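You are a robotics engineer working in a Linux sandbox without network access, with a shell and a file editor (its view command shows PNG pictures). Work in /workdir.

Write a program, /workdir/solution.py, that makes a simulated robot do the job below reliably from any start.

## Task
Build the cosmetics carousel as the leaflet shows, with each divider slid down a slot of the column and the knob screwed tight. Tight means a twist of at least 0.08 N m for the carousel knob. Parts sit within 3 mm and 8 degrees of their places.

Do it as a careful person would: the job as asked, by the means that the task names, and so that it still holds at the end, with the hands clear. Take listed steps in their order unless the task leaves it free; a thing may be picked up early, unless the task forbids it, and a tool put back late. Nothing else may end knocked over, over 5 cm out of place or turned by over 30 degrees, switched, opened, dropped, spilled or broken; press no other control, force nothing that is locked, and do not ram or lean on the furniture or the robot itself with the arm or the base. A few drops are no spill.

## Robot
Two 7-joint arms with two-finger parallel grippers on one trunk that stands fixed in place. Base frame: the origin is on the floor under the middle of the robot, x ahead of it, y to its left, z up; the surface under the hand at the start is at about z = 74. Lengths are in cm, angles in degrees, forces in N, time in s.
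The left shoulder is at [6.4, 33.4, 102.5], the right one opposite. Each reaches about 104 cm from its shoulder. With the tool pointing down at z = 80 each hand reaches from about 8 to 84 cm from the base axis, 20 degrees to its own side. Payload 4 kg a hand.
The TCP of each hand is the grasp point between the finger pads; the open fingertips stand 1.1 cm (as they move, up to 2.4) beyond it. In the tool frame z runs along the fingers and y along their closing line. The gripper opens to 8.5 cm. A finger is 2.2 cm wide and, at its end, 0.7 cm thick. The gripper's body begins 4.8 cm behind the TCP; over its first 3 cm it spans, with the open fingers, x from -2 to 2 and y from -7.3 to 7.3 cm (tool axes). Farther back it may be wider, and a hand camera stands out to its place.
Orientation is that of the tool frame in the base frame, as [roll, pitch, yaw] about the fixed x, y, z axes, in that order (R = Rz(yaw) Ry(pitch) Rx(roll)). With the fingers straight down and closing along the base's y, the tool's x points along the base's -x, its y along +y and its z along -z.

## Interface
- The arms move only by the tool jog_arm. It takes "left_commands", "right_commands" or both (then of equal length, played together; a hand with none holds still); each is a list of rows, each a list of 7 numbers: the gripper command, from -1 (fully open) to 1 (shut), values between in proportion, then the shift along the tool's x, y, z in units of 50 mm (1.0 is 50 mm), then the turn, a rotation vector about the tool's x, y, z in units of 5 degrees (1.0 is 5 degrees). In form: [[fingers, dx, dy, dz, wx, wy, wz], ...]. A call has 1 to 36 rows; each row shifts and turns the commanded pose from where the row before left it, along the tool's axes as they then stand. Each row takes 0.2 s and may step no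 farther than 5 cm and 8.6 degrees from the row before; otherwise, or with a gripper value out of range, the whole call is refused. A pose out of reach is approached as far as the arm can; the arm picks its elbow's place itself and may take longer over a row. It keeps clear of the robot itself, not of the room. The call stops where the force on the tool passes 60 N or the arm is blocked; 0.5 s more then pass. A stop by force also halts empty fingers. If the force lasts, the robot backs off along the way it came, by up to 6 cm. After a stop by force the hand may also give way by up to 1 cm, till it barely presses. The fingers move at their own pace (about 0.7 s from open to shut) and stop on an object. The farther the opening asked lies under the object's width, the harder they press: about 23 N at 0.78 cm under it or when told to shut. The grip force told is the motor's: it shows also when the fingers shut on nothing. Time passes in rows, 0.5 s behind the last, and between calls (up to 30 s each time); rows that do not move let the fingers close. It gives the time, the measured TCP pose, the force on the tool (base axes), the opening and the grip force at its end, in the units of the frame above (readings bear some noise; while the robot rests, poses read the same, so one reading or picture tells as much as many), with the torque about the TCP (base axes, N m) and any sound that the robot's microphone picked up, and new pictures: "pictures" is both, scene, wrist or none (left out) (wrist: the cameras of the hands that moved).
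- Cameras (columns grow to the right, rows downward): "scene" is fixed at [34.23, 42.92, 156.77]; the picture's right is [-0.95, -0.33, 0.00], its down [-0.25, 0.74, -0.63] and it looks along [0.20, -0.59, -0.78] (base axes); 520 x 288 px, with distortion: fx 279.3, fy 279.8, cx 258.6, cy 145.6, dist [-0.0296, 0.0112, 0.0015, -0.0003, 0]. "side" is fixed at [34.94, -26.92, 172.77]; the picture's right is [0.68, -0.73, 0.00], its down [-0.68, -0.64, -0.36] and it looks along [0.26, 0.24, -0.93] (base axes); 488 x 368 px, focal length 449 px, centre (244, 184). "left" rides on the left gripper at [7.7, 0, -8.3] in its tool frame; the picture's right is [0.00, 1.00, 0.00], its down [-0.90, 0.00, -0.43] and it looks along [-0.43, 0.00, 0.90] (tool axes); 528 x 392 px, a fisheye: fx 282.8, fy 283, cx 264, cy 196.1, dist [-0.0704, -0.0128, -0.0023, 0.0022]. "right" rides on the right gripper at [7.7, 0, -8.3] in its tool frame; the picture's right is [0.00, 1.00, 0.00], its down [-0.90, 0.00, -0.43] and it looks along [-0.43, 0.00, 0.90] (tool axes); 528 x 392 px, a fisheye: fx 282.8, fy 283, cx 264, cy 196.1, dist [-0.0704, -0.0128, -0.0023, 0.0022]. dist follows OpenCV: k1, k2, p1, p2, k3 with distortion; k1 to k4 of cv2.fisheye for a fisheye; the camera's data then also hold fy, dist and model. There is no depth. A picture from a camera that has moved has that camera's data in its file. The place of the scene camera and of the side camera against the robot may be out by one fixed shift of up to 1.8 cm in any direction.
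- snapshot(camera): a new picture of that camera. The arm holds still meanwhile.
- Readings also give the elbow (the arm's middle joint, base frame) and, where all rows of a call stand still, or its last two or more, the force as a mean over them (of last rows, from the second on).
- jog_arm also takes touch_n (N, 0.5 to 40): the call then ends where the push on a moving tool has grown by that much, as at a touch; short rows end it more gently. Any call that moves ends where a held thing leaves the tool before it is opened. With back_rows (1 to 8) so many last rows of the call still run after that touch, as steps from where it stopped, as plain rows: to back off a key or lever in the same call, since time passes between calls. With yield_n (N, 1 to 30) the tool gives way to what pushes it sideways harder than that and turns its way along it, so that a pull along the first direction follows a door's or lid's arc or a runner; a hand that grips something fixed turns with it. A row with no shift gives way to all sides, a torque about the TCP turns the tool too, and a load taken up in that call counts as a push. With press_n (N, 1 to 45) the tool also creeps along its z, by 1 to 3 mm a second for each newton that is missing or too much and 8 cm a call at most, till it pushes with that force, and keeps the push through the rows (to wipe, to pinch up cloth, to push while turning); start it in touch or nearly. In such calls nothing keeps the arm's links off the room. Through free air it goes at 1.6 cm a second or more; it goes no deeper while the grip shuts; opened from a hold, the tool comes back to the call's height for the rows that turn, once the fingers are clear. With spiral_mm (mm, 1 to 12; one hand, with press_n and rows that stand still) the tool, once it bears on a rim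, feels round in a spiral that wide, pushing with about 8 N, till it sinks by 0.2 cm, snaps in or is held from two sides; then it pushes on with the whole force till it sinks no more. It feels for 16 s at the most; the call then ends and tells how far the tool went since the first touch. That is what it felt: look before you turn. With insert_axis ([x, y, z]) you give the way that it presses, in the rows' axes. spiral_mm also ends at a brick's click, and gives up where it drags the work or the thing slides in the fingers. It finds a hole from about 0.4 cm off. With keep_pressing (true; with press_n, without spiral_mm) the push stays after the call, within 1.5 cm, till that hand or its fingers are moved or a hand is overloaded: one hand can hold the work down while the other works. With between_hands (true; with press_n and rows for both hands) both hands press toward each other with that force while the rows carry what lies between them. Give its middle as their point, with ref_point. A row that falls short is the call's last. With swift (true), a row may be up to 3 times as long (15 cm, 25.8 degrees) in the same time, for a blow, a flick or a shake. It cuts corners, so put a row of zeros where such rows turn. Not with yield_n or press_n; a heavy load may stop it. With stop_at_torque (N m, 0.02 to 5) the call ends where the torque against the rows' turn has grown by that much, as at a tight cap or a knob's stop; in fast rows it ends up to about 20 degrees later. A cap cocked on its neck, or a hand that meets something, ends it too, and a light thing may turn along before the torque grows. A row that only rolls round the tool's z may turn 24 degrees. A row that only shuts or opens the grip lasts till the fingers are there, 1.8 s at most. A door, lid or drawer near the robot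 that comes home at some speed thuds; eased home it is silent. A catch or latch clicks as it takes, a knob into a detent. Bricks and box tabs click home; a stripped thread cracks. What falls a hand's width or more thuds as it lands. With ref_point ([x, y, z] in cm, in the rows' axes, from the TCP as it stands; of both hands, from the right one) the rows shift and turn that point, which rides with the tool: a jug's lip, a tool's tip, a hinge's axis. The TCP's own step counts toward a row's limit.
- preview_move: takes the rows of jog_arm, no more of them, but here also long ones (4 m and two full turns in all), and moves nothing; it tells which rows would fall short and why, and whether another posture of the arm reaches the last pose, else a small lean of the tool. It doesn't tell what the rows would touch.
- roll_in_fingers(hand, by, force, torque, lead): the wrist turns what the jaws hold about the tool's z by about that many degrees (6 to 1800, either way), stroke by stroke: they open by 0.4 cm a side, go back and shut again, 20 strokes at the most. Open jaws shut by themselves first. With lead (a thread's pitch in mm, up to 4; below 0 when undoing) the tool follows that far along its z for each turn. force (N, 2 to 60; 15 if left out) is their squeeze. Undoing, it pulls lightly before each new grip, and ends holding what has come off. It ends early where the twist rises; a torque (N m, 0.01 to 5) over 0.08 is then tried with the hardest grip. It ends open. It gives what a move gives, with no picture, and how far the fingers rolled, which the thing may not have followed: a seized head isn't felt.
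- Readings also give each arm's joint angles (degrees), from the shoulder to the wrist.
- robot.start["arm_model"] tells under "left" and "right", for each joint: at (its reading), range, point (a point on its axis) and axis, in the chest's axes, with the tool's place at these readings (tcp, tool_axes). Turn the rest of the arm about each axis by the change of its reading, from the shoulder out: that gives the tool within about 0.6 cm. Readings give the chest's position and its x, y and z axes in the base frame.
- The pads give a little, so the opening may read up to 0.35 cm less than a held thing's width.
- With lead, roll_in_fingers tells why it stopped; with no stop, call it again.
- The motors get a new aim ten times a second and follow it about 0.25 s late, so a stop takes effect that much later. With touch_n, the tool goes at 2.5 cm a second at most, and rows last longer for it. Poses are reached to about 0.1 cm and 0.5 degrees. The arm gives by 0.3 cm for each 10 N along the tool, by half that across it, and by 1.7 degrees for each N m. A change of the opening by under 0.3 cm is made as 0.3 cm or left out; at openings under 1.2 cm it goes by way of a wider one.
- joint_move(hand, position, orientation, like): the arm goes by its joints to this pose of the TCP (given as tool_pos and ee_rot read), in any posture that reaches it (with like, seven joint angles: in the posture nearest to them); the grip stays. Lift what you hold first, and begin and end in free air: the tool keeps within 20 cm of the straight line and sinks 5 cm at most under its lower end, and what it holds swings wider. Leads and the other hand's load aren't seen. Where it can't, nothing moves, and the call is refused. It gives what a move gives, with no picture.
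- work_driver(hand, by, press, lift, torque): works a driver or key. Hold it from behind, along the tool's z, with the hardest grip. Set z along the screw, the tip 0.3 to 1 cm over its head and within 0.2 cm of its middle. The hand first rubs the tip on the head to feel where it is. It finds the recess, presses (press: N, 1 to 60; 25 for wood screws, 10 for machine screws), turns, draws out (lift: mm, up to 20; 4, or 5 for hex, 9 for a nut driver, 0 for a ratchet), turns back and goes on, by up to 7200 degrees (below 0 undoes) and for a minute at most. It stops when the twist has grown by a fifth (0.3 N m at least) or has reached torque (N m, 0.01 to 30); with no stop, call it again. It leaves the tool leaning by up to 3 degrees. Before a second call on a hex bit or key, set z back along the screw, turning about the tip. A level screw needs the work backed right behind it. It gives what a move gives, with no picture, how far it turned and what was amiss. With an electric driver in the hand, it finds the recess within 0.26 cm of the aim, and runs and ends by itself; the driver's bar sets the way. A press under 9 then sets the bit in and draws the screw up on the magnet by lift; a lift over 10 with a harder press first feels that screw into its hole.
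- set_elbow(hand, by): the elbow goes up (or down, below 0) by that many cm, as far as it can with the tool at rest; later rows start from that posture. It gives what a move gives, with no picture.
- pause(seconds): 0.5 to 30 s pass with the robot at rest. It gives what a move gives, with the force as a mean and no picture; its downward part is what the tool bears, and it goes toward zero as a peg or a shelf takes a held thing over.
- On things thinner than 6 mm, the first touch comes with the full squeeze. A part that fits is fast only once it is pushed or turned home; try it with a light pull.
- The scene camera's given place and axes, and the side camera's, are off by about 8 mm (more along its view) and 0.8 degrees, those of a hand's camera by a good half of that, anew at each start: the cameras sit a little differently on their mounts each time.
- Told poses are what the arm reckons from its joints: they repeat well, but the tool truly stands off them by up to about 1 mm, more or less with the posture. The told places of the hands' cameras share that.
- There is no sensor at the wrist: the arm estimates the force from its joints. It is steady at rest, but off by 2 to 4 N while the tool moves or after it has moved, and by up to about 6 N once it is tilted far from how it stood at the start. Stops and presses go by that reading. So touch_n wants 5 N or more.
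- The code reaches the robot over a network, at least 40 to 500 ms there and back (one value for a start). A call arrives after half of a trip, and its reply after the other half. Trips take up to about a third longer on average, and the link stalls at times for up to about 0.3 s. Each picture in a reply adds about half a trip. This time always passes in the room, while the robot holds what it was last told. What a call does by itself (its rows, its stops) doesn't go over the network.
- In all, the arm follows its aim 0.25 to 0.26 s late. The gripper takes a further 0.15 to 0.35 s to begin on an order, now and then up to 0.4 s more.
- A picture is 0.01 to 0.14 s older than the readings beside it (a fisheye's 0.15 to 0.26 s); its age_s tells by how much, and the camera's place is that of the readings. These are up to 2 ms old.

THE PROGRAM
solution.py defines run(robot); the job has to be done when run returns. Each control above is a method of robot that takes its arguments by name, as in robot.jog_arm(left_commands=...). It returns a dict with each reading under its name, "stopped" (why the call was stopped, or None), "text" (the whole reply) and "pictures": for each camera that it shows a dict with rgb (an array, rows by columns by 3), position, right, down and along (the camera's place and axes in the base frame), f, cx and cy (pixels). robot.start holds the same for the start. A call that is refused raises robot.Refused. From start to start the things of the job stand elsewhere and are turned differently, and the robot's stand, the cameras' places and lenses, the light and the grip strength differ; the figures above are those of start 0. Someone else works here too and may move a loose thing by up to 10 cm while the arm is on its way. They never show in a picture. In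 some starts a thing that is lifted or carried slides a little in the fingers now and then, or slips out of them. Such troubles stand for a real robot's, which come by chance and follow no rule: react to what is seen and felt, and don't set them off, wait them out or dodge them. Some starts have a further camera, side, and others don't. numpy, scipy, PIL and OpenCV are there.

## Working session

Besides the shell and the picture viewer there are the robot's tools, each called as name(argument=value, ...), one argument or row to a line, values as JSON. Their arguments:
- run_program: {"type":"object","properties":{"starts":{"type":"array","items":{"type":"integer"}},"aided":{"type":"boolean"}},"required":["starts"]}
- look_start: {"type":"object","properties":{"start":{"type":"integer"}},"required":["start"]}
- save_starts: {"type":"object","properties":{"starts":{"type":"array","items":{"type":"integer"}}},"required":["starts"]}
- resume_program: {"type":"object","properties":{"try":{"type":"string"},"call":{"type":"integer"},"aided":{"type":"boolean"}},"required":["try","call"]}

Start 0 reads:
t: 0.0
left_tool_pos: [37.62, 1.29, 100.79]
left_ee_rot: [-179.9, 0.1, 180.0]
left_force: [0.0, 0.0, 0.0]
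left_torque: [0.0, 0.0, 0.0]
left_grip_width: 8.53
left_grip_force: 0.0
left_joint angles: [42.3, 20.9, -3.8, 87.8, 1.5, 71.2, 133.7]
left_elbow: [17.41, 23.29, 141.79]
right_tool_pos: [46.17, -42.87, 105.88]
right_ee_rot: [-179.9, 0.1, 180.0]
right_force: [0.0, 0.0, 0.0]
right_torque: [0.0, 0.0, 0.0]
right_grip_width: 8.53
right_grip_force: 0.1
right_joint angles: [31.5, 22.1, 66.0, 88.8, -20.3, 82.2, -144.3]
right_elbow: [20.51, -25.2, 141.2]
chest position: [-0.0, 0.01, 102.5]
chest axes: [[1.0, 0.0004, 0.0], [-0.0004, 1.0, 0.0], [0.0, 0.0, 1.0]]
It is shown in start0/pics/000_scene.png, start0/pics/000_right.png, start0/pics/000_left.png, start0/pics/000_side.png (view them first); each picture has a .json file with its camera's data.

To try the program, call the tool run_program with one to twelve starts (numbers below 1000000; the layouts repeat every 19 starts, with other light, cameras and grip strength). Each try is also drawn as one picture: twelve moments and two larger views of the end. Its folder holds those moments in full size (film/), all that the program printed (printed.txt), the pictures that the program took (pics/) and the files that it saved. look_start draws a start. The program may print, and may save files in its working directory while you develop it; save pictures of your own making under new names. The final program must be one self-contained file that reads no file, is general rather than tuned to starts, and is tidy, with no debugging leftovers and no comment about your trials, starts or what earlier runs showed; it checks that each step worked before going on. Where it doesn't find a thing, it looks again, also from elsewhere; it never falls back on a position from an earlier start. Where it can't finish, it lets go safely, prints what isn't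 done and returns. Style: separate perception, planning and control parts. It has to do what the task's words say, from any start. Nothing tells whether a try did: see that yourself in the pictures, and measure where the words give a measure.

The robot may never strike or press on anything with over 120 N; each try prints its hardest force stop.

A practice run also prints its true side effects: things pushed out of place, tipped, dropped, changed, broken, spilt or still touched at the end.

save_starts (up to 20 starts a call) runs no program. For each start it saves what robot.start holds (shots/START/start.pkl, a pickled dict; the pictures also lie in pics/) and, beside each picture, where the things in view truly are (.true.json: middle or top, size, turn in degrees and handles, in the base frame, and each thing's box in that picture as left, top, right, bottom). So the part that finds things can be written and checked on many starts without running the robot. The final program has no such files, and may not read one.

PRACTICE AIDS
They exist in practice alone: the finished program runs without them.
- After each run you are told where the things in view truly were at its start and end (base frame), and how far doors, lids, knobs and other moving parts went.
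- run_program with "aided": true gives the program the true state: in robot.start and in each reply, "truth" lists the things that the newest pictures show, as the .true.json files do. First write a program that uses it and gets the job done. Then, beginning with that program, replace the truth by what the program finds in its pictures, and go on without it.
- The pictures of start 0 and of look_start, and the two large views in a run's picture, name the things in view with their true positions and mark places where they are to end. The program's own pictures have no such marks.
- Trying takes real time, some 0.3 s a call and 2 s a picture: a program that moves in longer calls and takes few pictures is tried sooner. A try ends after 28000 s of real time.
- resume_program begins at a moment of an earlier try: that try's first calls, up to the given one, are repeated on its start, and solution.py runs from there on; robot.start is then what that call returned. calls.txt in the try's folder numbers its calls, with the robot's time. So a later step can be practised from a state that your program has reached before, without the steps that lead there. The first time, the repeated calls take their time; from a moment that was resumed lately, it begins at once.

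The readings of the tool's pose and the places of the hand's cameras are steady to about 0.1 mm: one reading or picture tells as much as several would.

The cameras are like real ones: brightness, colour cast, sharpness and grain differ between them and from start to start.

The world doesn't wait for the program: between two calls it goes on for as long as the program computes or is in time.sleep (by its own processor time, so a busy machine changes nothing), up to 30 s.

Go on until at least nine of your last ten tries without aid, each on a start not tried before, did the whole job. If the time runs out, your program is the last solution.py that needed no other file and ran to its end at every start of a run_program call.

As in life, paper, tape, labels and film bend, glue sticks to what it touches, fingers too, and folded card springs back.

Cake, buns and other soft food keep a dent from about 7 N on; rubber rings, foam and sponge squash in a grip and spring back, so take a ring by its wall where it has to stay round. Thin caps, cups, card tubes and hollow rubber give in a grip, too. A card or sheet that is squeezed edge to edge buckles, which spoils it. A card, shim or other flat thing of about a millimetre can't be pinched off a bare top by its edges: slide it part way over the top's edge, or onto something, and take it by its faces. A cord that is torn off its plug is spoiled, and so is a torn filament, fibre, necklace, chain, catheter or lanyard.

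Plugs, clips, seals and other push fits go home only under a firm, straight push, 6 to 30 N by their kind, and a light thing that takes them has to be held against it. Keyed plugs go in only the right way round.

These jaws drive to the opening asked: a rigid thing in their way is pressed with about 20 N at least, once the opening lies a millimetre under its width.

```bash
cd /workdir; ls -laR . | head -60; for f in start0/pics/*.json; do echo $f; cat $f; echo; done; nproc; free -g; python3 -c "import cv2, scipy, numpy, sys; print(cv2.__version__, scipy.__version__, numpy.__version__, sys.version)"
```

```text
.:
total 16
drwxr-xr-x  4 agent agent 4096 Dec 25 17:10 .
drwxr-xr-x 22 root  root  4096 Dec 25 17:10 ..
drwxr-xr-x  2 agent agent 4096 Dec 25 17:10 pics
drwxr-xr-x  3 agent agent 4096 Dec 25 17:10 start0

./pics:
total 8
drwxr-xr-x 2 agent agent 4096 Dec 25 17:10 .
drwxr-xr-x 4 agent agent 4096 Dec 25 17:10 ..

./start0:
total 12
drwxr-xr-x 3 agent agent 4096 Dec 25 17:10 .
drwxr-xr-x 4 agent agent 4096 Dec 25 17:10 ..
drwxr-xr-x 2 agent agent 4096 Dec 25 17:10 pics

./start0/pics:
total 1160
drwxr-xr-x 2 agent agent   4096 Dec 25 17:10 .
drwxr-xr-x 3 agent agent   4096 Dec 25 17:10 ..
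-rw-r--r-- 1 agent agent    271 Jan  1  1970 000_left.json
-rw-r--r-- 1 agent agent 304388 Jan  1  1970 000_left.png
-rw-r--r-- 1 agent agent    271 Jan  1  1970 000_right.json
-rw-r--r-- 1 agent agent 318513 Jan  1  1970 000_right.png
-rw-r--r-- 1 agent agent    274 Jan  1  1970 000_scene.json
-rw-r--r-- 1 agent agent 259254 Jan  1  1970 000_scene.png
-rw-r--r-- 1 agent agent    196 Jan  1  1970 000_side.json
-rw-r--r-- 1 agent agent 274178 Jan  1  1970 000_side.png
start0/pics/000_left.json
{"position": [29.89, 1.3, 109.12], "right": [-0.0003, 1.0, -0.0021], "down": [0.9019, 0.0012, 0.4321], "along": [0.4321, -0.0017, -0.9019], "f": 282.8, "cx": 264.0, "cy": 196.1, "fy": 283.0, "dist": [-0.0704, -0.0128, -0.0023, 0.0022], "model": "fisheye", "age_s": 0.234}
start0/pics/000_right.json
{"position": [38.44, -42.87, 114.13], "right": [-0.0004, 1.0, -0.002], "down": [0.9023, 0.0012, 0.431], "along": [0.431, -0.0016, -0.9023], "f": 282.8, "cx": 264.0, "cy": 196.1, "fy": 283.0, "dist": [-0.0704, -0.0128, -0.0023, 0.0022], "model": "fisheye", "age_s": 0.253}
start0/pics/000_scene.json
{"position": [34.23, 42.92, 156.77], "right": [-0.9454, -0.3258, 0.0], "down": [-0.2542, 0.7374, -0.6258], "along": [0.2039, -0.5916, -0.78], "f": 279.3, "cx": 258.6, "cy": 145.6, "fy": 279.8, "dist": [-0.0296, 0.0112, 0.0015, -0.0003, 0], "model": "radial", "age_s": 0.102}
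start0/pics/000_side.json
{"position": [34.94, -26.92, 172.77], "right": [0.6816, -0.7317, 0.0], "down": [-0.684, -0.6372, -0.3553], "along": [0.2599, 0.2422, -0.9348], "f": 449.2, "cx": 244.0, "cy": 184.0, "age_s": 0.087}
2
               total        used        free      shared  buff/cache   available
Mem:               3           0           3           0           0           3
Swap:              0           0           0
4.12.0 1.16.1 2.3.5 3.13.15 (main, Aug  5 2026, 12:25:43) [GCC 15.3.0]
```

View /workdir/start0/pics/000_scene.png

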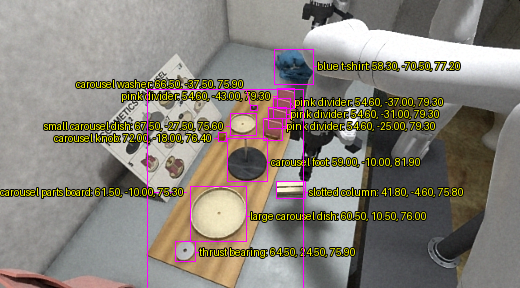

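View /workdir/start0/pics/000_side.png

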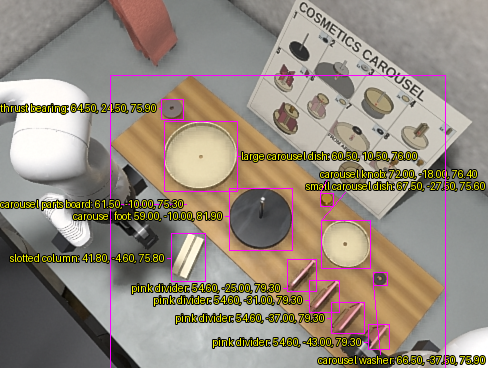

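View /workdir/start0/pics/000_left.png

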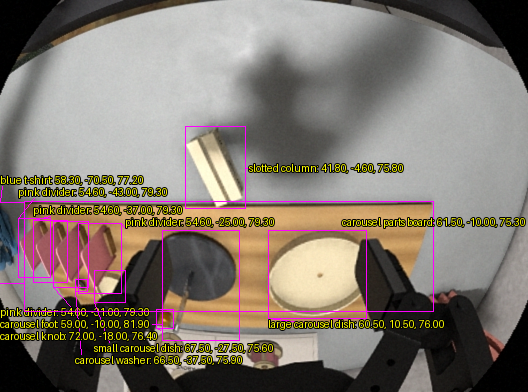

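View /workdir/start0/pics/000_right.png

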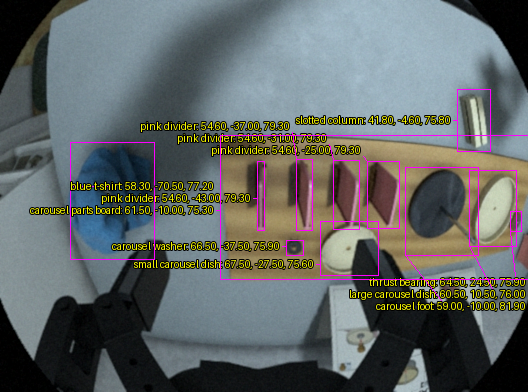

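save_starts(
  starts=[0,1,2,3,4,5,6,7,8,9,10,11,12,13,14,15,16,17,18],
)

```text
shots/0: start.pkl, pics/000_scene.true.json, pics/000_right.true.json, pics/000_left.true.json, pics/000_side.true.json
shots/1: start.pkl, pics/000_scene.true.json, pics/000_right.true.json, pics/000_left.true.json, pics/000_side.true.json
shots/2: start.pkl, pics/000_scene.true.json, pics/000_right.true.json, pics/000_left.true.json, pics/000_side.true.json
shots/3: start.pkl, pics/000_scene.true.json, pics/000_right.true.json, pics/000_left.true.json, pics/000_side.true.json
shots/4: start.pkl, pics/000_scene.true.json, pics/000_right.true.json, pics/000_left.true.json, pics/000_side.true.json
shots/5: start.pkl, pics/000_scene.true.json, pics/000_right.true.json, pics/000_left.true.json, pics/000_side.true.json
shots/6: start.pkl, pics/000_scene.true.json, pics/000_right.true.json, pics/000_left.true.json, pics/000_side.true.json
shots/7: start.pkl, pics/000_scene.true.json, pics/000_right.true.json, pics/000_left.true.json, pics/000_side.true.json
shots/8: start.pkl, pics/000_scene.true.json, pics/000_right.true.json, pics/000_left.true.json, pics/000_side.true.json
shots/9: start.pkl, pics/000_scene.true.json, pics/000_right.true.json, pics/000_left.true.json, pics/000_side.true.json
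shots/10: start.pkl, pics/000_scene.true.json, pics/000_right.true.json, pics/000_left.true.json, pics/000_side.true.json
shots/11: start.pkl, pics/000_scene.true.json, pics/000_right.true.json, pics/000_left.true.json, pics/000_side.true.json
shots/12: start.pkl, pics/000_scene.true.json, pics/000_right.true.json, pics/000_left.true.json, pics/000_side.true.json
shots/13: start.pkl, pics/000_scene.true.json, pics/000_right.true.json, pics/000_left.true.json, pics/000_side.true.json
shots/14: start.pkl, pics/000_scene.true.json, pics/000_right.true.json, pics/000_left.true.json, pics/000_side.true.json
shots/15: start.pkl, pics/000_scene.true.json, pics/000_right.true.json, pics/000_left.true.json, pics/000_side.true.json
shots/16: start.pkl, pics/000_scene.true.json, pics/000_right.true.json, pics/000_left.true.json, pics/000_side.true.json
shots/17: start.pkl, pics/000_scene.true.json, pics/000_right.true.json, pics/000_left.true.json, pics/000_side.true.json
shots/18: start.pkl, pics/000_scene.true.json, pics/000_right.true.json, pics/000_left.true.json, pics/000_side.true.json
```

```bash
cd /workdir; ls -la shots/0 shots/0/pics; cat shots/0/pics/000_side.true.json; python3 -c "
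import pickle
s=pickle.load(open('shots/0/start.pkl','rb'))
for k,v in s.items():
    if k!='pictures': print(k,':',v)
for k,v in s['pictures'].items(): print(k,{a:(b if a!='rgb' else b.shape) for a,b in v.items()})
"
```

```text
shots/0:
total 2196
drwxr-xr-x  3 agent agent    4096 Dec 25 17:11 .
drwxr-xr-x 21 agent agent    4096 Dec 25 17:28 ..
drwxr-xr-x  2 agent agent    4096 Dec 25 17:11 pics
-rw-r--r--  1 agent agent 2235167 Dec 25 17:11 start.pkl

shots/0/pics:
total 1152
drwxr-xr-x 2 agent agent   4096 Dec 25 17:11 .
drwxr-xr-x 3 agent agent   4096 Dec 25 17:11 ..
-rw-r--r-- 1 agent agent    271 Jan  1  1970 000_left.json
-rw-r--r-- 1 agent agent 303412 Jan  1  1970 000_left.png
-rw-r--r-- 1 agent agent   2337 Jan  1  1970 000_left.true.json
-rw-r--r-- 1 agent agent    271 Jan  1  1970 000_right.json
-rw-r--r-- 1 agent agent 315022 Jan  1  1970 000_right.png
-rw-r--r-- 1 agent agent   2347 Jan  1  1970 000_right.true.json
-rw-r--r-- 1 agent agent    274 Jan  1  1970 000_scene.json
-rw-r--r-- 1 agent agent 252530 Jan  1  1970 000_scene.png
-rw-r--r-- 1 agent agent   2373 Jan  1  1970 000_scene.true.json
-rw-r--r-- 1 agent agent    196 Jan  1  1970 000_side.json
-rw-r--r-- 1 agent agent 260905 Jan  1  1970 000_side.png
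-rw-r--r-- 1 agent agent   2347 Jan  1  1970 000_side.true.json
{"time_s": 0.0, "things": [{"name": "thrust bearing", "centre": [64.5, 24.5, 75.9], "size": [5.0, 5.0, 0.9], "yaw": 90.0, "tilt": 0, "foot_top_z": [75.5, 76.4], "box": [161, 99, 183, 119]}, {"name": "large carousel dish", "centre": [60.5, 10.5, 76.0], "size": [16.8, 16.8, 2.2], "yaw": 90.0, "tilt": 0, "foot_top_z": [74.9, 77.1], "box": [164, 121, 237, 191]}, {"name": "slotted column", "centre": [41.8, -4.6, 75.8], "size": [3.6, 3.6, 9.0], "yaw": 22.0, "tilt": 90, "foot_top_z": [74.0, 77.6], "box": [171, 233, 205, 281]}, {"name": "pink divider", "centre": [54.6, -25.0, 79.3], "size": [6.8, 0.9, 8.9], "yaw": -180.0, "tilt": 0, "foot_top_z": [74.9, 83.8], "box": [287, 259, 316, 291]}, {"name": "pink divider", "centre": [54.6, -31.0, 79.3], "size": [6.8, 0.9, 8.9], "yaw": -180.0, "tilt": 0, "foot_top_z": [74.9, 83.8], "box": [309, 280, 339, 312]}, {"name": "pink divider", "centre": [54.6, -37.0, 79.3], "size": [6.8, 0.9, 8.9], "yaw": -180.0, "tilt": 0, "foot_top_z": [74.9, 83.8], "box": [331, 302, 364, 333]}, {"name": "pink divider", "centre": [54.6, -43.0, 79.3], "size": [6.8, 0.9, 8.9], "yaw": -180.0, "tilt": 0, "foot_top_z": [74.9, 83.8], "box": [368, 324, 389, 349]}, {"name": "small carousel dish", "centre": [67.5, -27.5, 75.6], "size": [10.3, 10.3, 1.5], "yaw": 90.0, "tilt": 0, "foot_top_z": [74.9, 76.4], "box": [321, 220, 370, 268]}, {"name": "carousel washer", "centre": [66.5, -37.5, 75.9], "size": [2.6, 2.6, 0.4], "yaw": 90.0, "tilt": 0, "foot_top_z": [75.7, 76.1], "box": [373, 272, 387, 285]}, {"name": "carousel knob", "centre": [72.0, -18.0, 76.4], "size": [2.8, 2.8, 3.0], "yaw": 110.0, "tilt": 0, "foot_top_z": [74.9, 77.9], "box": [320, 193, 333, 206]}, {"name": "carousel foot", "centre": [59.0, -10.0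, 81.9], "size": [14.0, 14.0, 14.0], "yaw": 90.0, "tilt": 0, "foot_top_z": [74.9, 88.9], "box": [229, 188, 292, 250]}, {"name": "carousel parts board", "centre": [61.5, -10.0, 75.3], "size": [78.0, 27.0, 2.7], "yaw": -90.0, "tilt": 0, "foot_top_z": [74.0, 76.7], "box": [110, 75, 445, 368]}, {"name": "blue t-shirt", "centre": [58.3, -70.5, 77.2], "corners": [[48.2, -65.5, 74.4], [63.1, -82.3, 74.8], [68.3, -74.0, 74.2], [51.3, -60.6, 74.4]], "top_z": 85.1, "own_corners": [[50.4, -71.0, 74.1], [57.6, -70.2, 74.1], [63.3, -80.4, 74.1], [52.8, -62.9, 74.1]], "lies_open": 0.21, "neck": [66.7, -72.8, 74.5]}]}stopped : None
text : t: 0.0
left_tool_pos: [37.62, 1.29, 100.79]
left_ee_rot: [-179.9, 0.1, 180.0]
left_force: [0.0, 0.0, 0.0]
left_torque: [0.0, 0.0, 0.0]
left_grip_width: 8.53
left_grip_force: 0.0
left_joint angles: [42.3, 20.9, -3.8, 87.8, 1.5, 71.2, 133.7]
left_elbow: [17.41, 23.29, 141.79]
right_tool_pos: [46.17, -42.87, 105.88]
right_ee_rot: [-179.9, 0.1, 180.0]
right_force: [0.0, 0.0, 0.0]
right_torque: [0.0, 0.0, 0.0]
right_grip_width: 8.53
right_grip_force: 0.1
right_joint angles: [31.5, 22.1, 66.0, 88.8, -20.3, 82.2, -144.3]
right_elbow: [20.51, -25.2, 141.2]
chest position: [-0.0, 0.01, 102.5]
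chest axes: [[1.0, 0.0004, 0.0], [-0.0004, 1.0, 0.0], [0.0, 0.0, 1.0]]
t : 0.0
left_tool_pos : [37.62, 1.29, 100.79]
left_ee_rot : [-179.9, 0.1, 180.0]
left_force : [0.0, 0.0, 0.0]
left_torque : [0.0, 0.0, 0.0]
left_grip_width : 8.53
left_grip_force : 0.0
left_joint angles : [42.3, 20.9, -3.8, 87.8, 1.5, 71.2, 133.7]
left_elbow : [17.41, 23.29, 141.79]
right_tool_pos : [46.17, -42.87, 105.88]
right_ee_rot : [-179.9, 0.1, 180.0]
right_force : [0.0, 0.0, 0.0]
right_torque : [0.0, 0.0, 0.0]
right_grip_width : 8.53
right_grip_force : 0.1
right_joint angles : [31.5, 22.1, 66.0, 88.8, -20.3, 82.2, -144.3]
right_elbow : [20.51, -25.2, 141.2]
chest position : [-0.0, 0.01, 102.5]
chest axes : [[1.0, 0.0004, 0.0], [-0.0004, 1.0, 0.0], [0.0, 0.0, 1.0]]
arm_model : {'left': {'at': [42.27, 20.91, -3.8, 87.81, 1.46, 71.16, 133.74], 'range': [[-175.0, 175.0], [-126.0, 126.0], [-175.0, 175.0], [2.0, 145.0], [-175.0, 175.0], [-117.0, 117.0], [-175.0, 175.0]], 'point': [[6.0, 33.0, -12.84], [6.36, 33.4, 0.0], [12.35, 28.82, 19.65], [17.44, 23.33, 39.32], [30.64, 8.61, 32.67], [37.56, 1.35, 29.28], [37.59, 1.3, 12.53]], 'axis': [[0.0, 0.0, -1.0], [0.6726, 0.74, 0.0], [0.2641, -0.24, 0.9342], [0.7169, 0.6968, -0.0236], [0.6549, -0.6846, -0.32], [0.7228, 0.6911, 0.0005], [0.0025, -0.0019, -1.0]], 'slides': [False, False, False, False, False, False, False], 'tcp': [37.63, 1.28, -1.67], 'tool_axes': [[-1.0, 0.0003, -0.0025], [0.0003, 1.0, -0.0019], [0.0025, -0.0019, -1.0]]}, 'right': {'at': [31.53, 22.13, 66.05, 88.82, -20.28, 82.2, -144.33], 'range': [[-175.0, 175.0], [-126.0, 126.0], [-175.0, 175.0], [2.0, 145.0], [-175.0, 175.0], [-117.0, 117.0], [-175.0, 175.0]], 'point': [[6.0, -33.0, -12.84], [6.28, -33.46, 0.0], [13.37, -29.86, 19.49], [20.45, -25.21, 38.76], [37.55, -36.76, 35.75], [46.09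, -42.87, 34.33], [46.12, -42.88, 17.59]], 'axis': [[0.0, 0.0, 1.0], [-0.523, 0.8523, 0.0], [-0.3211, -0.197, -0.9263], [0.5092, 0.7888, -0.3442], [-0.8049, 0.5781, 0.1338], [0.5832, 0.8123, -0.0008], [-0.0011, 0.0018, 1.0]], 'slides': [False, False, False, False, False, False, False], 'tcp': [46.13, -42.91, 3.38], 'tool_axes': [[-1.0, 0.0002, -0.0011], [0.0002, 1.0, -0.0018], [0.0011, -0.0018, -1.0]]}}
scene {'position': array([ 34.23,  42.92, 156.77]), 'right': array([-0.9454, -0.3258,  0.    ]), 'down': array([-0.2542,  0.7374, -0.6258]), 'along': array([ 0.2039, -0.5916, -0.78  ]), 'f': 279.3, 'cx': 258.6, 'cy': 145.6, 'fy': 279.8, 'dist': array([-0.0296,  0.0112,  0.0015, -0.0003,  0.    ]), 'model': 'radial', 'age_s': 0.102, 'rgb': (288, 520, 3)}
right {'position': array([ 38.44, -42.87, 114.13]), 'right': array([-4.e-04,  1.e+00, -2.e-03]), 'down': array([0.9023, 0.0012, 0.431 ]), 'along': array([ 0.431 , -0.0016, -0.9023]), 'f': 282.8, 'cx': 264.0, 'cy': 196.1, 'fy': 283.0, 'dist': array([-0.0704, -0.0128, -0.0023,  0.0022]), 'model': 'fisheye', 'age_s': 0.253, 'rgb': (392, 528, 3)}
left {'position': array([ 29.89,   1.3 , 109.12]), 'right': array([-3.0e-04,  1.0e+00, -2.1e-03]), 'down': array([0.9019, 0.0012, 0.4321]), 'along': array([ 0.4321, -0.0017, -0.9019]), 'f': 282.8, 'cx': 264.0, 'cy': 196.1, 'fy': 283.0, 'dist': array([-0.0704, -0.0128, -0.0023,  0.0022]), 'model': 'fisheye', 'age_s': 0.234, 'rgb': (392, 528, 3)}
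side {'position': array([ 34.94, -26.92, 172.77]), 'right': array([ 0.6816, -0.7317,  0.    ]), 'down': array([-0.684 , -0.6372, -0.3553]), 'along': array([ 0.2599,  0.2422, -0.9348]), 'f': 449.2, 'cx': 244.0, 'cy': 184.0, 'age_s': 0.087, 'rgb': (368, 488, 3)}
```

```bash
cd /workdir; cat > tools_truth.py <<'E'
import json,glob,pickle,sys
def truth(s):
    d={}
    for f in sorted(glob.glob(f'shots/{s}/pics/*.true.json')):
        for t in json.load(open(f))['things']:
            key=(t['name'],tuple(t.get('centre',t.get('top',[]))))
            d[key]=t
    return list(d.values())
if __name__=='__main__':
  for s in range(19):
    st=pickle.load(open(f'shots/{s}/start.pkl','rb'))
    print('==',s,list(st['pictures']),st['left_tool_pos'],st['right_tool_pos'],st['chest position'], st['pictures']['scene']['position'])
    out=[]
    for t in sorted(truth(s),key=lambda t:t['name']):
        n=t['name'].replace('carousel ','')
        out.append(f"{n} {t.get('centre')} y{t.get('yaw')}"+(f" t{t['tilt']}" if t.get('tilt') else '')+(f" {t.get('size')}" if s in(1,) or 'board' in n else ''))
    print('; '.join(out))
E
python3 tools_truth.py
```

```text
== 0 ['scene', 'right', 'left', 'side'] [37.62, 1.29, 100.79] [46.17, -42.87, 105.88] [-0.0, 0.01, 102.5] [ 34.23  42.92 156.77]
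blue t-shirt [58.3, -70.5, 77.2] yNone; foot [59.0, -10.0, 81.9] y90.0; knob [72.0, -18.0, 76.4] y110.0; parts board [61.5, -10.0, 75.3] y-90.0 [78.0, 27.0, 2.7]; washer [66.5, -37.5, 75.9] y90.0; large dish [60.5, 10.5, 76.0] y90.0; pink divider [54.6, -25.0, 79.3] y-180.0; pink divider [54.6, -31.0, 79.3] y-180.0; pink divider [54.6, -37.0, 79.3] y-180.0; pink divider [54.6, -43.0, 79.3] y-180.0; slotted column [41.8, -4.6, 75.8] y22.0 t90; small dish [67.5, -27.5, 75.6] y90.0; thrust bearing [64.5, 24.5, 75.9] y90.0
== 1 ['scene', 'right', 'left', 'side'] [47.23, 26.86, 106.8] [41.85, -19.18, 109.39] [0.0, 0.01, 102.49] [ 73.31 -61.1  151.23]
foot [64.0, 5.0, 81.9] y90.0 [14.0, 14.0, 14.0]; knob [48.0, -36.9, 75.5] y111.0 [2.8, 2.8, 3.0]; parts board [66.5, 5.0, 75.3] y-90.0 [78.0, 27.0, 2.7]; washer [71.5, -22.5, 75.9] y90.0 [2.6, 2.6, 0.4]; large dish [65.5, 25.5, 76.0] y90.0 [16.8, 16.8, 2.2]; pink divider [59.6, -10.0, 79.3] y180.0 [6.8, 0.9, 8.9]; pink divider [59.6, -16.0, 79.3] y180.0 [6.8, 0.9, 8.9]; pink divider [59.6, -22.0, 79.3] y180.0 [6.8, 0.9, 8.9]; pink divider [59.6, -28.0, 79.3] y180.0 [6.8, 0.9, 8.9]; slotted column [62.5, 37.0, 79.4] y-2.0 [3.6, 3.6, 9.0]; small dish [72.5, -12.5, 75.6] y90.0 [10.3, 10.3, 1.5]; thrust bearing [69.5, 39.5, 75.9] y90.0 [5.0, 5.0, 0.9]
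== 2 ['scene', 'right', 'left', 'side'] [49.05, 23.28, 103.7] [49.23, -23.2, 103.25] [0.01, 0.0, 102.49] [ -2.77 -81.53 220.58]
foot [64.0, 0.0, 81.9] y90.0; knob [55.9, -42.9, 75.5] y175.0; parts board [66.5, 0.0, 75.3] y-90.0 [78.0, 27.0, 2.7]; washer [71.5, -27.5, 75.9] y90.0; large dish [65.5, 20.5, 76.0] y90.0; pink divider [59.6, -15.0, 79.3] y-180.0; pink divider [59.6, -21.0, 79.3] y-180.0; pink divider [59.6, -27.0, 79.3] y-180.0; pink divider [59.6, -33.0, 79.3] y-180.0; slotted column [77.4, 28.0, 79.4] y161.0; small dish [72.5, -17.5, 75.6] y90.0; thrust bearing [69.5, 34.5, 75.9] y90.0
== 3 ['scene', 'right', 'left', 'side'] [49.71, 21.89, 101.88] [41.32, -20.11, 107.76] [0.01, 0.01, 102.48] [ 39.25 -65.64 144.36]
foot [59.0, 0.0, 81.9] y90.0; knob [77.6, -26.9, 75.5] y-119.0; parts board [61.5, 0.0, 75.3] y-90.0 [78.0, 27.0, 2.7]; washer [66.5, -27.5, 75.9] y90.0; large dish [60.5, 20.5, 76.0] y90.0; pink divider [54.6, -15.0, 79.3] y-180.0; pink divider [54.6, -21.0, 79.3] y-180.0; pink divider [54.6, -27.0, 79.3] y-180.0; pink divider [54.6, -33.0, 79.3] y-180.0; slotted column [72.4, 29.1, 79.4] y-15.0; small dish [71.2, -15.3, 75.6] y74.0; thrust bearing [64.5, 34.5, 75.9] y90.0
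== 4 ['scene', 'right', 'left', 'side'] [49.42, 22.42, 104.52] [42.4, -17.92, 106.85] [-0.0, -0.01, 102.48] [ 38.14 -63.89 139.63]
foot [59.0, 5.0, 81.9] y90.0; knob [48.7, -3.7, 76.4] y154.0; parts board [61.5, 5.0, 75.3] y-90.0 [78.0, 27.0, 2.7]; washer [66.5, -22.5, 75.9] y90.0; large dish [55.6, 23.9, 76.0] y-89.0; pink divider [54.6, -10.0, 79.3] y-180.0; pink divider [54.6, -16.0, 79.3] y-180.0; pink divider [54.6, -22.0, 79.3] y-180.0; pink divider [54.6, -28.0, 79.3] y-180.0; slotted column [49.5, 40.6, 79.4] y146.0; small dish [71.5, -11.2, 75.6] y168.0; thrust bearing [64.5, 39.5, 75.9] y90.0
== 5 ['scene', 'right', 'left', 'side'] [51.79, 16.25, 103.54] [50.53, -19.98, 103.85] [0.01, -0.01, 102.49] [ 57.35 -72.6  202.44]
foot [59.0, 0.0, 81.9] y90.0; knob [40.5, -33.6, 75.4] y32.0 t90; leaflet [88.2, 0.6, 87.3] y-94.0; parts board [61.5, 0.0, 75.3] y-90.0 [78.0, 27.0, 2.7]; washer [66.5, -27.5, 75.9] y90.0; large dish [48.2, 43.4, 75.7] y116.0 t4; pink divider [54.6, -15.0, 79.3] y180.0; pink divider [54.6, -21.0, 79.3] y180.0; pink divider [54.6, -27.0, 79.3] y180.0; pink divider [54.6, -33.0, 79.3] y180.0; slotted column [73.0, 24.7, 79.4] y36.0; small dish [72.6, -38.8, 75.6] y-1.0; thrust bearing [64.5, 34.5, 75.9] y90.0
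== 6 ['scene', 'right', 'left', 'side'] [51.79, 16.71, 101.31] [50.97, -18.84, 100.24] [0.0, 0.02, 102.48] [ 27.13 -42.4  167.02]
foot [69.0, 0.0, 81.9] y90.0; knob [61.5, -38.6, 76.4] y-67.0; parts board [71.5, 0.0, 75.3] y-90.0 [78.0, 27.0, 2.7]; washer [76.5, -27.5, 75.9] y90.0; large dish [60.6, 19.3, 76.0] y109.0; pink divider [64.6, -15.0, 79.3] y180.0; pink divider [64.6, -21.0, 79.3] y180.0; pink divider [64.6, -27.0, 79.3] y180.0; pink divider [64.6, -33.0, 79.3] y180.0; slotted column [54.9, 37.6, 78.5] y-20.0; small dish [77.5, -17.5, 75.6] y90.0; thrust bearing [74.5, 34.5, 75.9] y90.0
== 7 ['scene', 'right', 'left', 'side'] [43.15, 15.73, 108.13] [49.26, -23.04, 102.82] [0.0, -0.0, 102.47] [ 85.24  58.2  157.13]
foot [59.0, 0.0, 81.9] y90.0; knob [52.7, -45.6, 75.5] y-27.0; parts board [61.5, 0.0, 75.3] y-90.0 [78.0, 27.0, 2.7]; washer [66.5, -27.5, 75.9] y90.0; large dish [53.9, 19.1, 76.0] y-70.0; pink divider [54.6, -15.0, 79.3] y-180.0; pink divider [54.6, -21.0, 79.3] y-180.0; pink divider [54.6, -27.0, 79.3] y-180.0; pink divider [54.6, -33.0, 79.3] y-180.0; slotted column [41.6, 42.2, 75.8] y148.0 t90; small dish [65.9, -17.2, 75.6] y-168.0; thrust bearing [64.5, 34.5, 75.9] y90.0
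== 8 ['scene', 'right', 'left', 'side'] [43.37, 15.28, 108.94] [51.55, -17.14, 102.98] [0.01, 0.01, 102.49] [ 85.82 -46.99 164.97]
foot [64.0, 5.0, 81.9] y90.0; knob [65.1, -32.3, 76.4] y-81.0; parts board [66.5, 5.0, 75.3] y-90.0 [78.0, 27.0, 2.7]; washer [71.5, -22.5, 75.9] y90.0; large dish [51.3, 42.6, 75.9] y-74.0 t5; pink divider [59.6, -10.0, 79.3] y180.0; pink divider [59.6, -16.0, 79.3] y180.0; pink divider [59.6, -22.0, 79.3] y180.0; pink divider [59.6, -28.0, 79.3] y180.0; slotted column [48.8, 17.3, 78.5] y-129.0; small dish [79.8, -26.4, 75.6] y86.0; thrust bearing [69.5, 39.5, 75.9] y90.0
== 9 ['scene', 'right', 'left', 'side'] [52.84, 12.57, 100.2] [46.24, -28.56, 104.95] [0.0, 0.0, 102.46] [ 96.08 -51.77 162.16]
foot [69.0, -10.0, 81.9] y90.0; knob [51.1, -46.6, 75.5] y89.0 t180; parts board [71.5, -10.0, 75.3] y-90.0 [78.0, 27.0, 2.7]; washer [76.5, -37.5, 75.9] y90.0; large dish [60.8, 8.6, 76.0] y-85.0; pink divider [64.6, -25.0, 79.3] y-180.0; pink divider [64.6, -31.0, 79.3] y-180.0; pink divider [64.6, -37.0, 79.3] y-180.0; pink divider [64.6, -43.0, 79.3] y-180.0; slotted column [60.8, 26.3, 79.4] y63.0; small dish [77.5, -27.5, 75.6] y90.0; thrust bearing [74.5, 24.5, 75.9] y90.0
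== 10 ['scene', 'right', 'left', 'side'] [44.67, 10.71, 106.49] [48.69, -39.97, 100.3] [0.01, 0.02, 102.49] [ 62.14 -73.34 166.18]
blue t-shirt [58.3, -70.5, 77.2] yNone; foot [59.0, -10.0, 81.9] y90.0; knob [74.5, -19.4, 76.4] y-19.0; parts board [61.5, -10.0, 75.3] y-90.0 [78.0, 27.0, 2.7]; washer [66.5, -37.5, 75.9] y90.0; large dish [48.8, 22.9, 76.0] y-123.0; pink divider [54.6, -25.0, 79.3] y-180.0; pink divider [54.6, -31.0, 79.3] y-180.0; pink divider [54.6, -37.0, 79.3] y-180.0; pink divider [54.6, -43.0, 79.3] y-180.0; slotted column [78.3, 9.5, 78.6] y90.0 t39; small dish [56.5, -52.2, 75.3] y-122.0 t6; thrust bearing [64.5, 24.5, 75.9] y90.0
== 11 ['scene', 'right', 'left', 'side'] [51.72, 16.7, 101.57] [31.03, -56.95, 107.23] [-0.01, 0.0, 102.48] [ 77.66 -83.21 152.95]
blue t-shirt [63.3, -55.6, 77.2] yNone; foot [64.0, 5.0, 81.9] y90.0; knob [78.9, -1.9, 76.4] y56.0; parts board [66.5, 5.0, 75.3] y-90.0 [78.0, 27.0, 2.7]; washer [71.5, -22.5, 75.9] y90.0; large dish [65.5, 25.5, 76.0] y90.0; pink divider [59.6, -10.0, 79.3] y180.0; pink divider [59.6, -16.0, 79.3] y180.0; pink divider [59.6, -22.0, 79.3] y180.0; pink divider [59.6, -28.0, 79.3] y180.0; slotted column [48.5, 22.3, 78.5] y-154.0; small dish [81.2, -27.8, 75.5] y6.0 t8; thrust bearing [69.5, 39.5, 75.9] y90.0
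== 12 ['scene', 'right', 'left', 'side'] [44.6, 11.23, 104.0] [48.2, -25.21, 106.97] [-0.02, -0.01, 102.48] [ 50.4  -65.32 142.81]
foot [69.0, 0.0, 81.9] y90.0; knob [50.7, -14.4, 75.5] y63.0; parts board [71.5, 0.0, 75.3] y-90.0 [78.0, 27.0, 2.7]; washer [76.5, -27.5, 75.9] y90.0; large dish [70.5, 20.5, 76.0] y90.0; pink divider [64.6, -15.0, 79.3] y-180.0; pink divider [64.6, -21.0, 79.3] y-180.0; pink divider [64.6, -27.0, 79.3] y-180.0; pink divider [64.6, -33.0, 79.3] y-180.0; slotted column [53.1, 12.6, 78.5] y-120.0; small dish [79.4, -15.9, 75.6] y-70.0; thrust bearing [74.5, 34.5, 75.9] y90.0
== 13 ['scene', 'right', 'left', 'side'] [51.6, 17.22, 99.22] [47.21, -26.9, 101.61] [0.0, -0.02, 102.49] [ 57.43 -56.78 165.35]
blue t-shirt [58.3, -60.5, 77.2] yNone; foot [59.0, 0.0, 81.9] y90.0; knob [76.7, -11.2, 75.3] y-99.0 t73; leaflet [89.1, 1.4, 87.3] y-90.0; parts board [61.5, 0.0, 75.3] y-90.0 [78.0, 27.0, 2.7]; washer [66.5, -27.5, 75.9] y90.0; large dish [57.5, 21.4, 76.0] y-3.0; pink divider [54.6, -15.0, 79.3] y-180.0; pink divider [54.6, -21.0, 79.3] y-180.0; pink divider [54.6, -27.0, 79.3] y-180.0; pink divider [54.6, -33.0, 79.3] y-180.0; slotted column [74.0, 11.0, 79.4] y127.0; small dish [56.4, -42.9, 75.3] y1.0 t6; thrust bearing [64.5, 34.5, 75.9] y90.0
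== 14 ['scene', 'right', 'left', 'side'] [43.93, 13.61, 105.78] [49.09, -23.4, 104.2] [0.01, -0.02, 102.5] [ 38.84  46.75 160.12]
foot [69.0, 0.0, 81.9] y90.0; knob [68.5, -45.0, 75.5] y-135.0 t180; parts board [71.5, 0.0, 75.3] y-90.0 [78.0, 27.0, 2.7]; washer [76.5, -27.5, 75.9] y90.0; large dish [67.0, 20.4, 76.0] y-164.0; pink divider [64.6, -15.0, 79.3] y-180.0; pink divider [64.6, -21.0, 79.3] y-180.0; pink divider [64.6, -27.0, 79.3] y-180.0; pink divider [64.6, -33.0, 79.3] y-180.0; slotted column [81.7, 18.3, 79.4] y73.0; small dish [76.1, -16.0, 75.6] y-92.0; thrust bearing [74.5, 34.5, 75.9] y90.0
== 15 ['scene', 'right', 'left', 'side'] [46.17, 28.54, 106.15] [43.87, -13.77, 104.41] [-0.01, 0.01, 102.49] [ 52.01 -73.57 146.25]
foot [59.0, 5.0, 81.9] y90.0; knob [53.6, -41.5, 75.5] y-111.0; parts board [61.5, 5.0, 75.3] y-90.0 [78.0, 27.0, 2.7]; washer [66.5, -22.5, 75.9] y90.0; large dish [45.2, 26.5, 75.8] y159.0 t5; pink divider [54.6, -10.0, 79.3] y-180.0; pink divider [54.6, -16.0, 79.3] y-180.0; pink divider [54.6, -22.0, 79.3] y-180.0; pink divider [54.6, -28.0, 79.3] y-180.0; slotted column [53.3, 49.4, 78.5] y122.0; small dish [68.5, -32.1, 75.6] y166.0; thrust bearing [64.5, 39.5, 75.9] y90.0
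== 16 ['scene', 'right', 'left', 'side'] [52.53, 32.0, 102.22] [50.72, -19.62, 102.69] [-0.0, 0.03, 102.48] [ 84.01 -54.44 153.65]
foot [69.0, 5.0, 81.9] y90.0; knob [87.3, -26.6, 75.5] y-163.0; parts board [71.5, 5.0, 75.3] y-90.0 [78.0, 27.0, 2.7]; washer [76.5, -22.5, 75.9] y90.0; large dish [67.6, 23.5, 76.0] y-97.0; pink divider [64.6, -10.0, 79.3] y180.0; pink divider [64.6, -16.0, 79.3] y180.0; pink divider [64.6, -22.0, 79.3] y180.0; pink divider [64.6, -28.0, 79.3] y180.0; slotted column [66.7, 43.4, 79.4] y-37.0; small dish [77.5, -12.5, 75.6] y90.0; thrust bearing [74.5, 39.5, 75.9] y90.0
== 17 ['scene', 'right', 'left', 'side'] [41.91, 18.89, 109.12] [51.4, -17.55, 99.62] [-0.01, 0.0, 102.5] [ 63.46 -54.08 167.3 ]
blue t-shirt [58.3, -55.6, 77.2] yNone; foot [59.0, 5.0, 81.9] y90.0; knob [65.1, -41.0, 75.5] y-123.0; parts board [61.5, 5.0, 75.3] y-90.0 [78.0, 27.0, 2.7]; washer [66.5, -22.5, 75.9] y90.0; large dish [68.6, 26.4, 76.0] y88.0; pink divider [54.6, -10.0, 79.3] y180.0; pink divider [54.6, -16.0, 79.3] y180.0; pink divider [54.6, -22.0, 79.3] y180.0; pink divider [54.6, -28.0, 79.3] y180.0; slotted column [84.2, 39.1, 78.5] y-48.0; small dish [66.3, -11.6, 75.6] y1.0; thrust bearing [64.5, 39.5, 75.9] y90.0
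== 18 ['scene', 'right', 'left', 'side'] [50.17, 20.91, 104.06] [44.66, -10.87, 105.75] [-0.0, 0.0, 102.49] [ 48.83 -65.68 140.49]
foot [64.0, 10.0, 81.9] y90.0; knob [60.5, -1.2, 76.4] y127.0; parts board [66.5, 10.0, 75.3] y-90.0 [78.0, 27.0, 2.7]; washer [71.5, -17.5, 75.9] y90.0; large dish [65.5, 30.5, 76.0] y90.0; pink divider [59.6, -5.0, 79.3] y-180.0; pink divider [59.6, -11.0, 79.3] y-180.0; pink divider [59.6, -17.0, 79.3] y-180.0; pink divider [59.6, -23.0, 79.3] y-180.0; slotted column [78.6, 30.2, 79.4] y151.0; small dish [82.4, -19.7, 75.4] y-160.0 t7; thrust bearing [69.5, 44.5, 75.9] y90.0
```

```bash
cd /workdir; mkdir -p v; python3 -c "
from PIL import Image
im=Image.open('shots/0/pics/000_side.png').crop((260,0,488,220)).resize((228*5,220*5),Image.LANCZOS); im.save('v/a.png')
"
```

```text
(no output)
```

View /workdir/v/a.png

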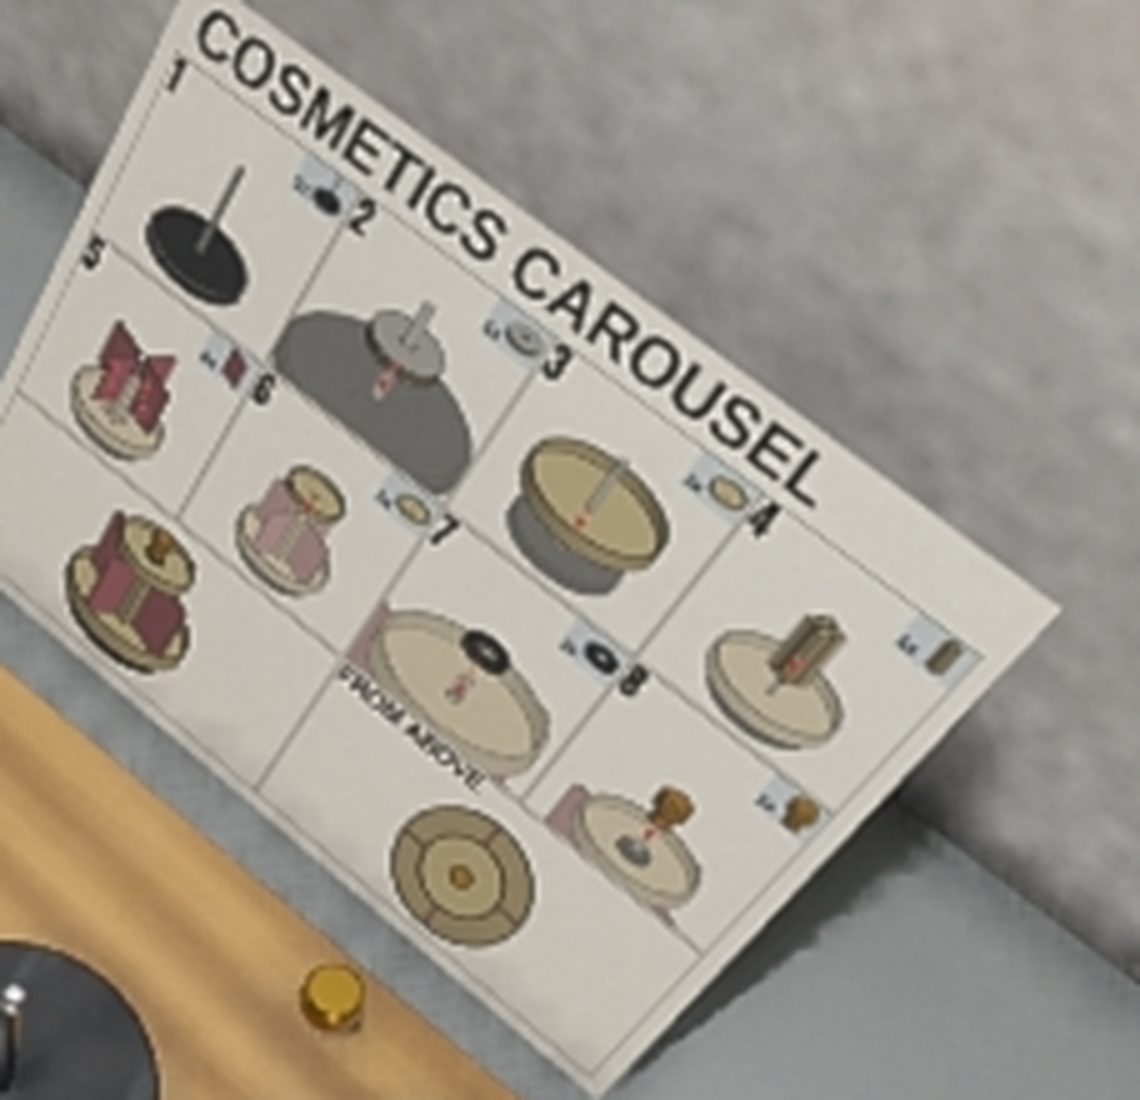

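```bash
cd /workdir; python3 -c "
from PIL import Image, ImageDraw
for name,ss in (('a',range(1,10)),('b',range(10,19))):
    M=Image.new('RGB',(488*3,368*3))
    for i,s in enumerate(ss):
        im=Image.open(f'shots/{s}/pics/000_side.png'); print(im.size,end=' ')
        im=im.resize((488,368)); ImageDraw.Draw(im).text((5,5),str(s),fill='red')
        M.paste(im,(i%3*488,i//3*368))
    M.save(f'v/{name}.png')
"
```

```text
(488, 368) (488, 368) (488, 368) (488, 368) (488, 368) (488, 368) (488, 368) (488, 368) (488, 368) (488, 368) (488, 368) (488, 368) (488, 368) (488, 368) (488, 368) (488, 368) (488, 368) (488, 368) 
```

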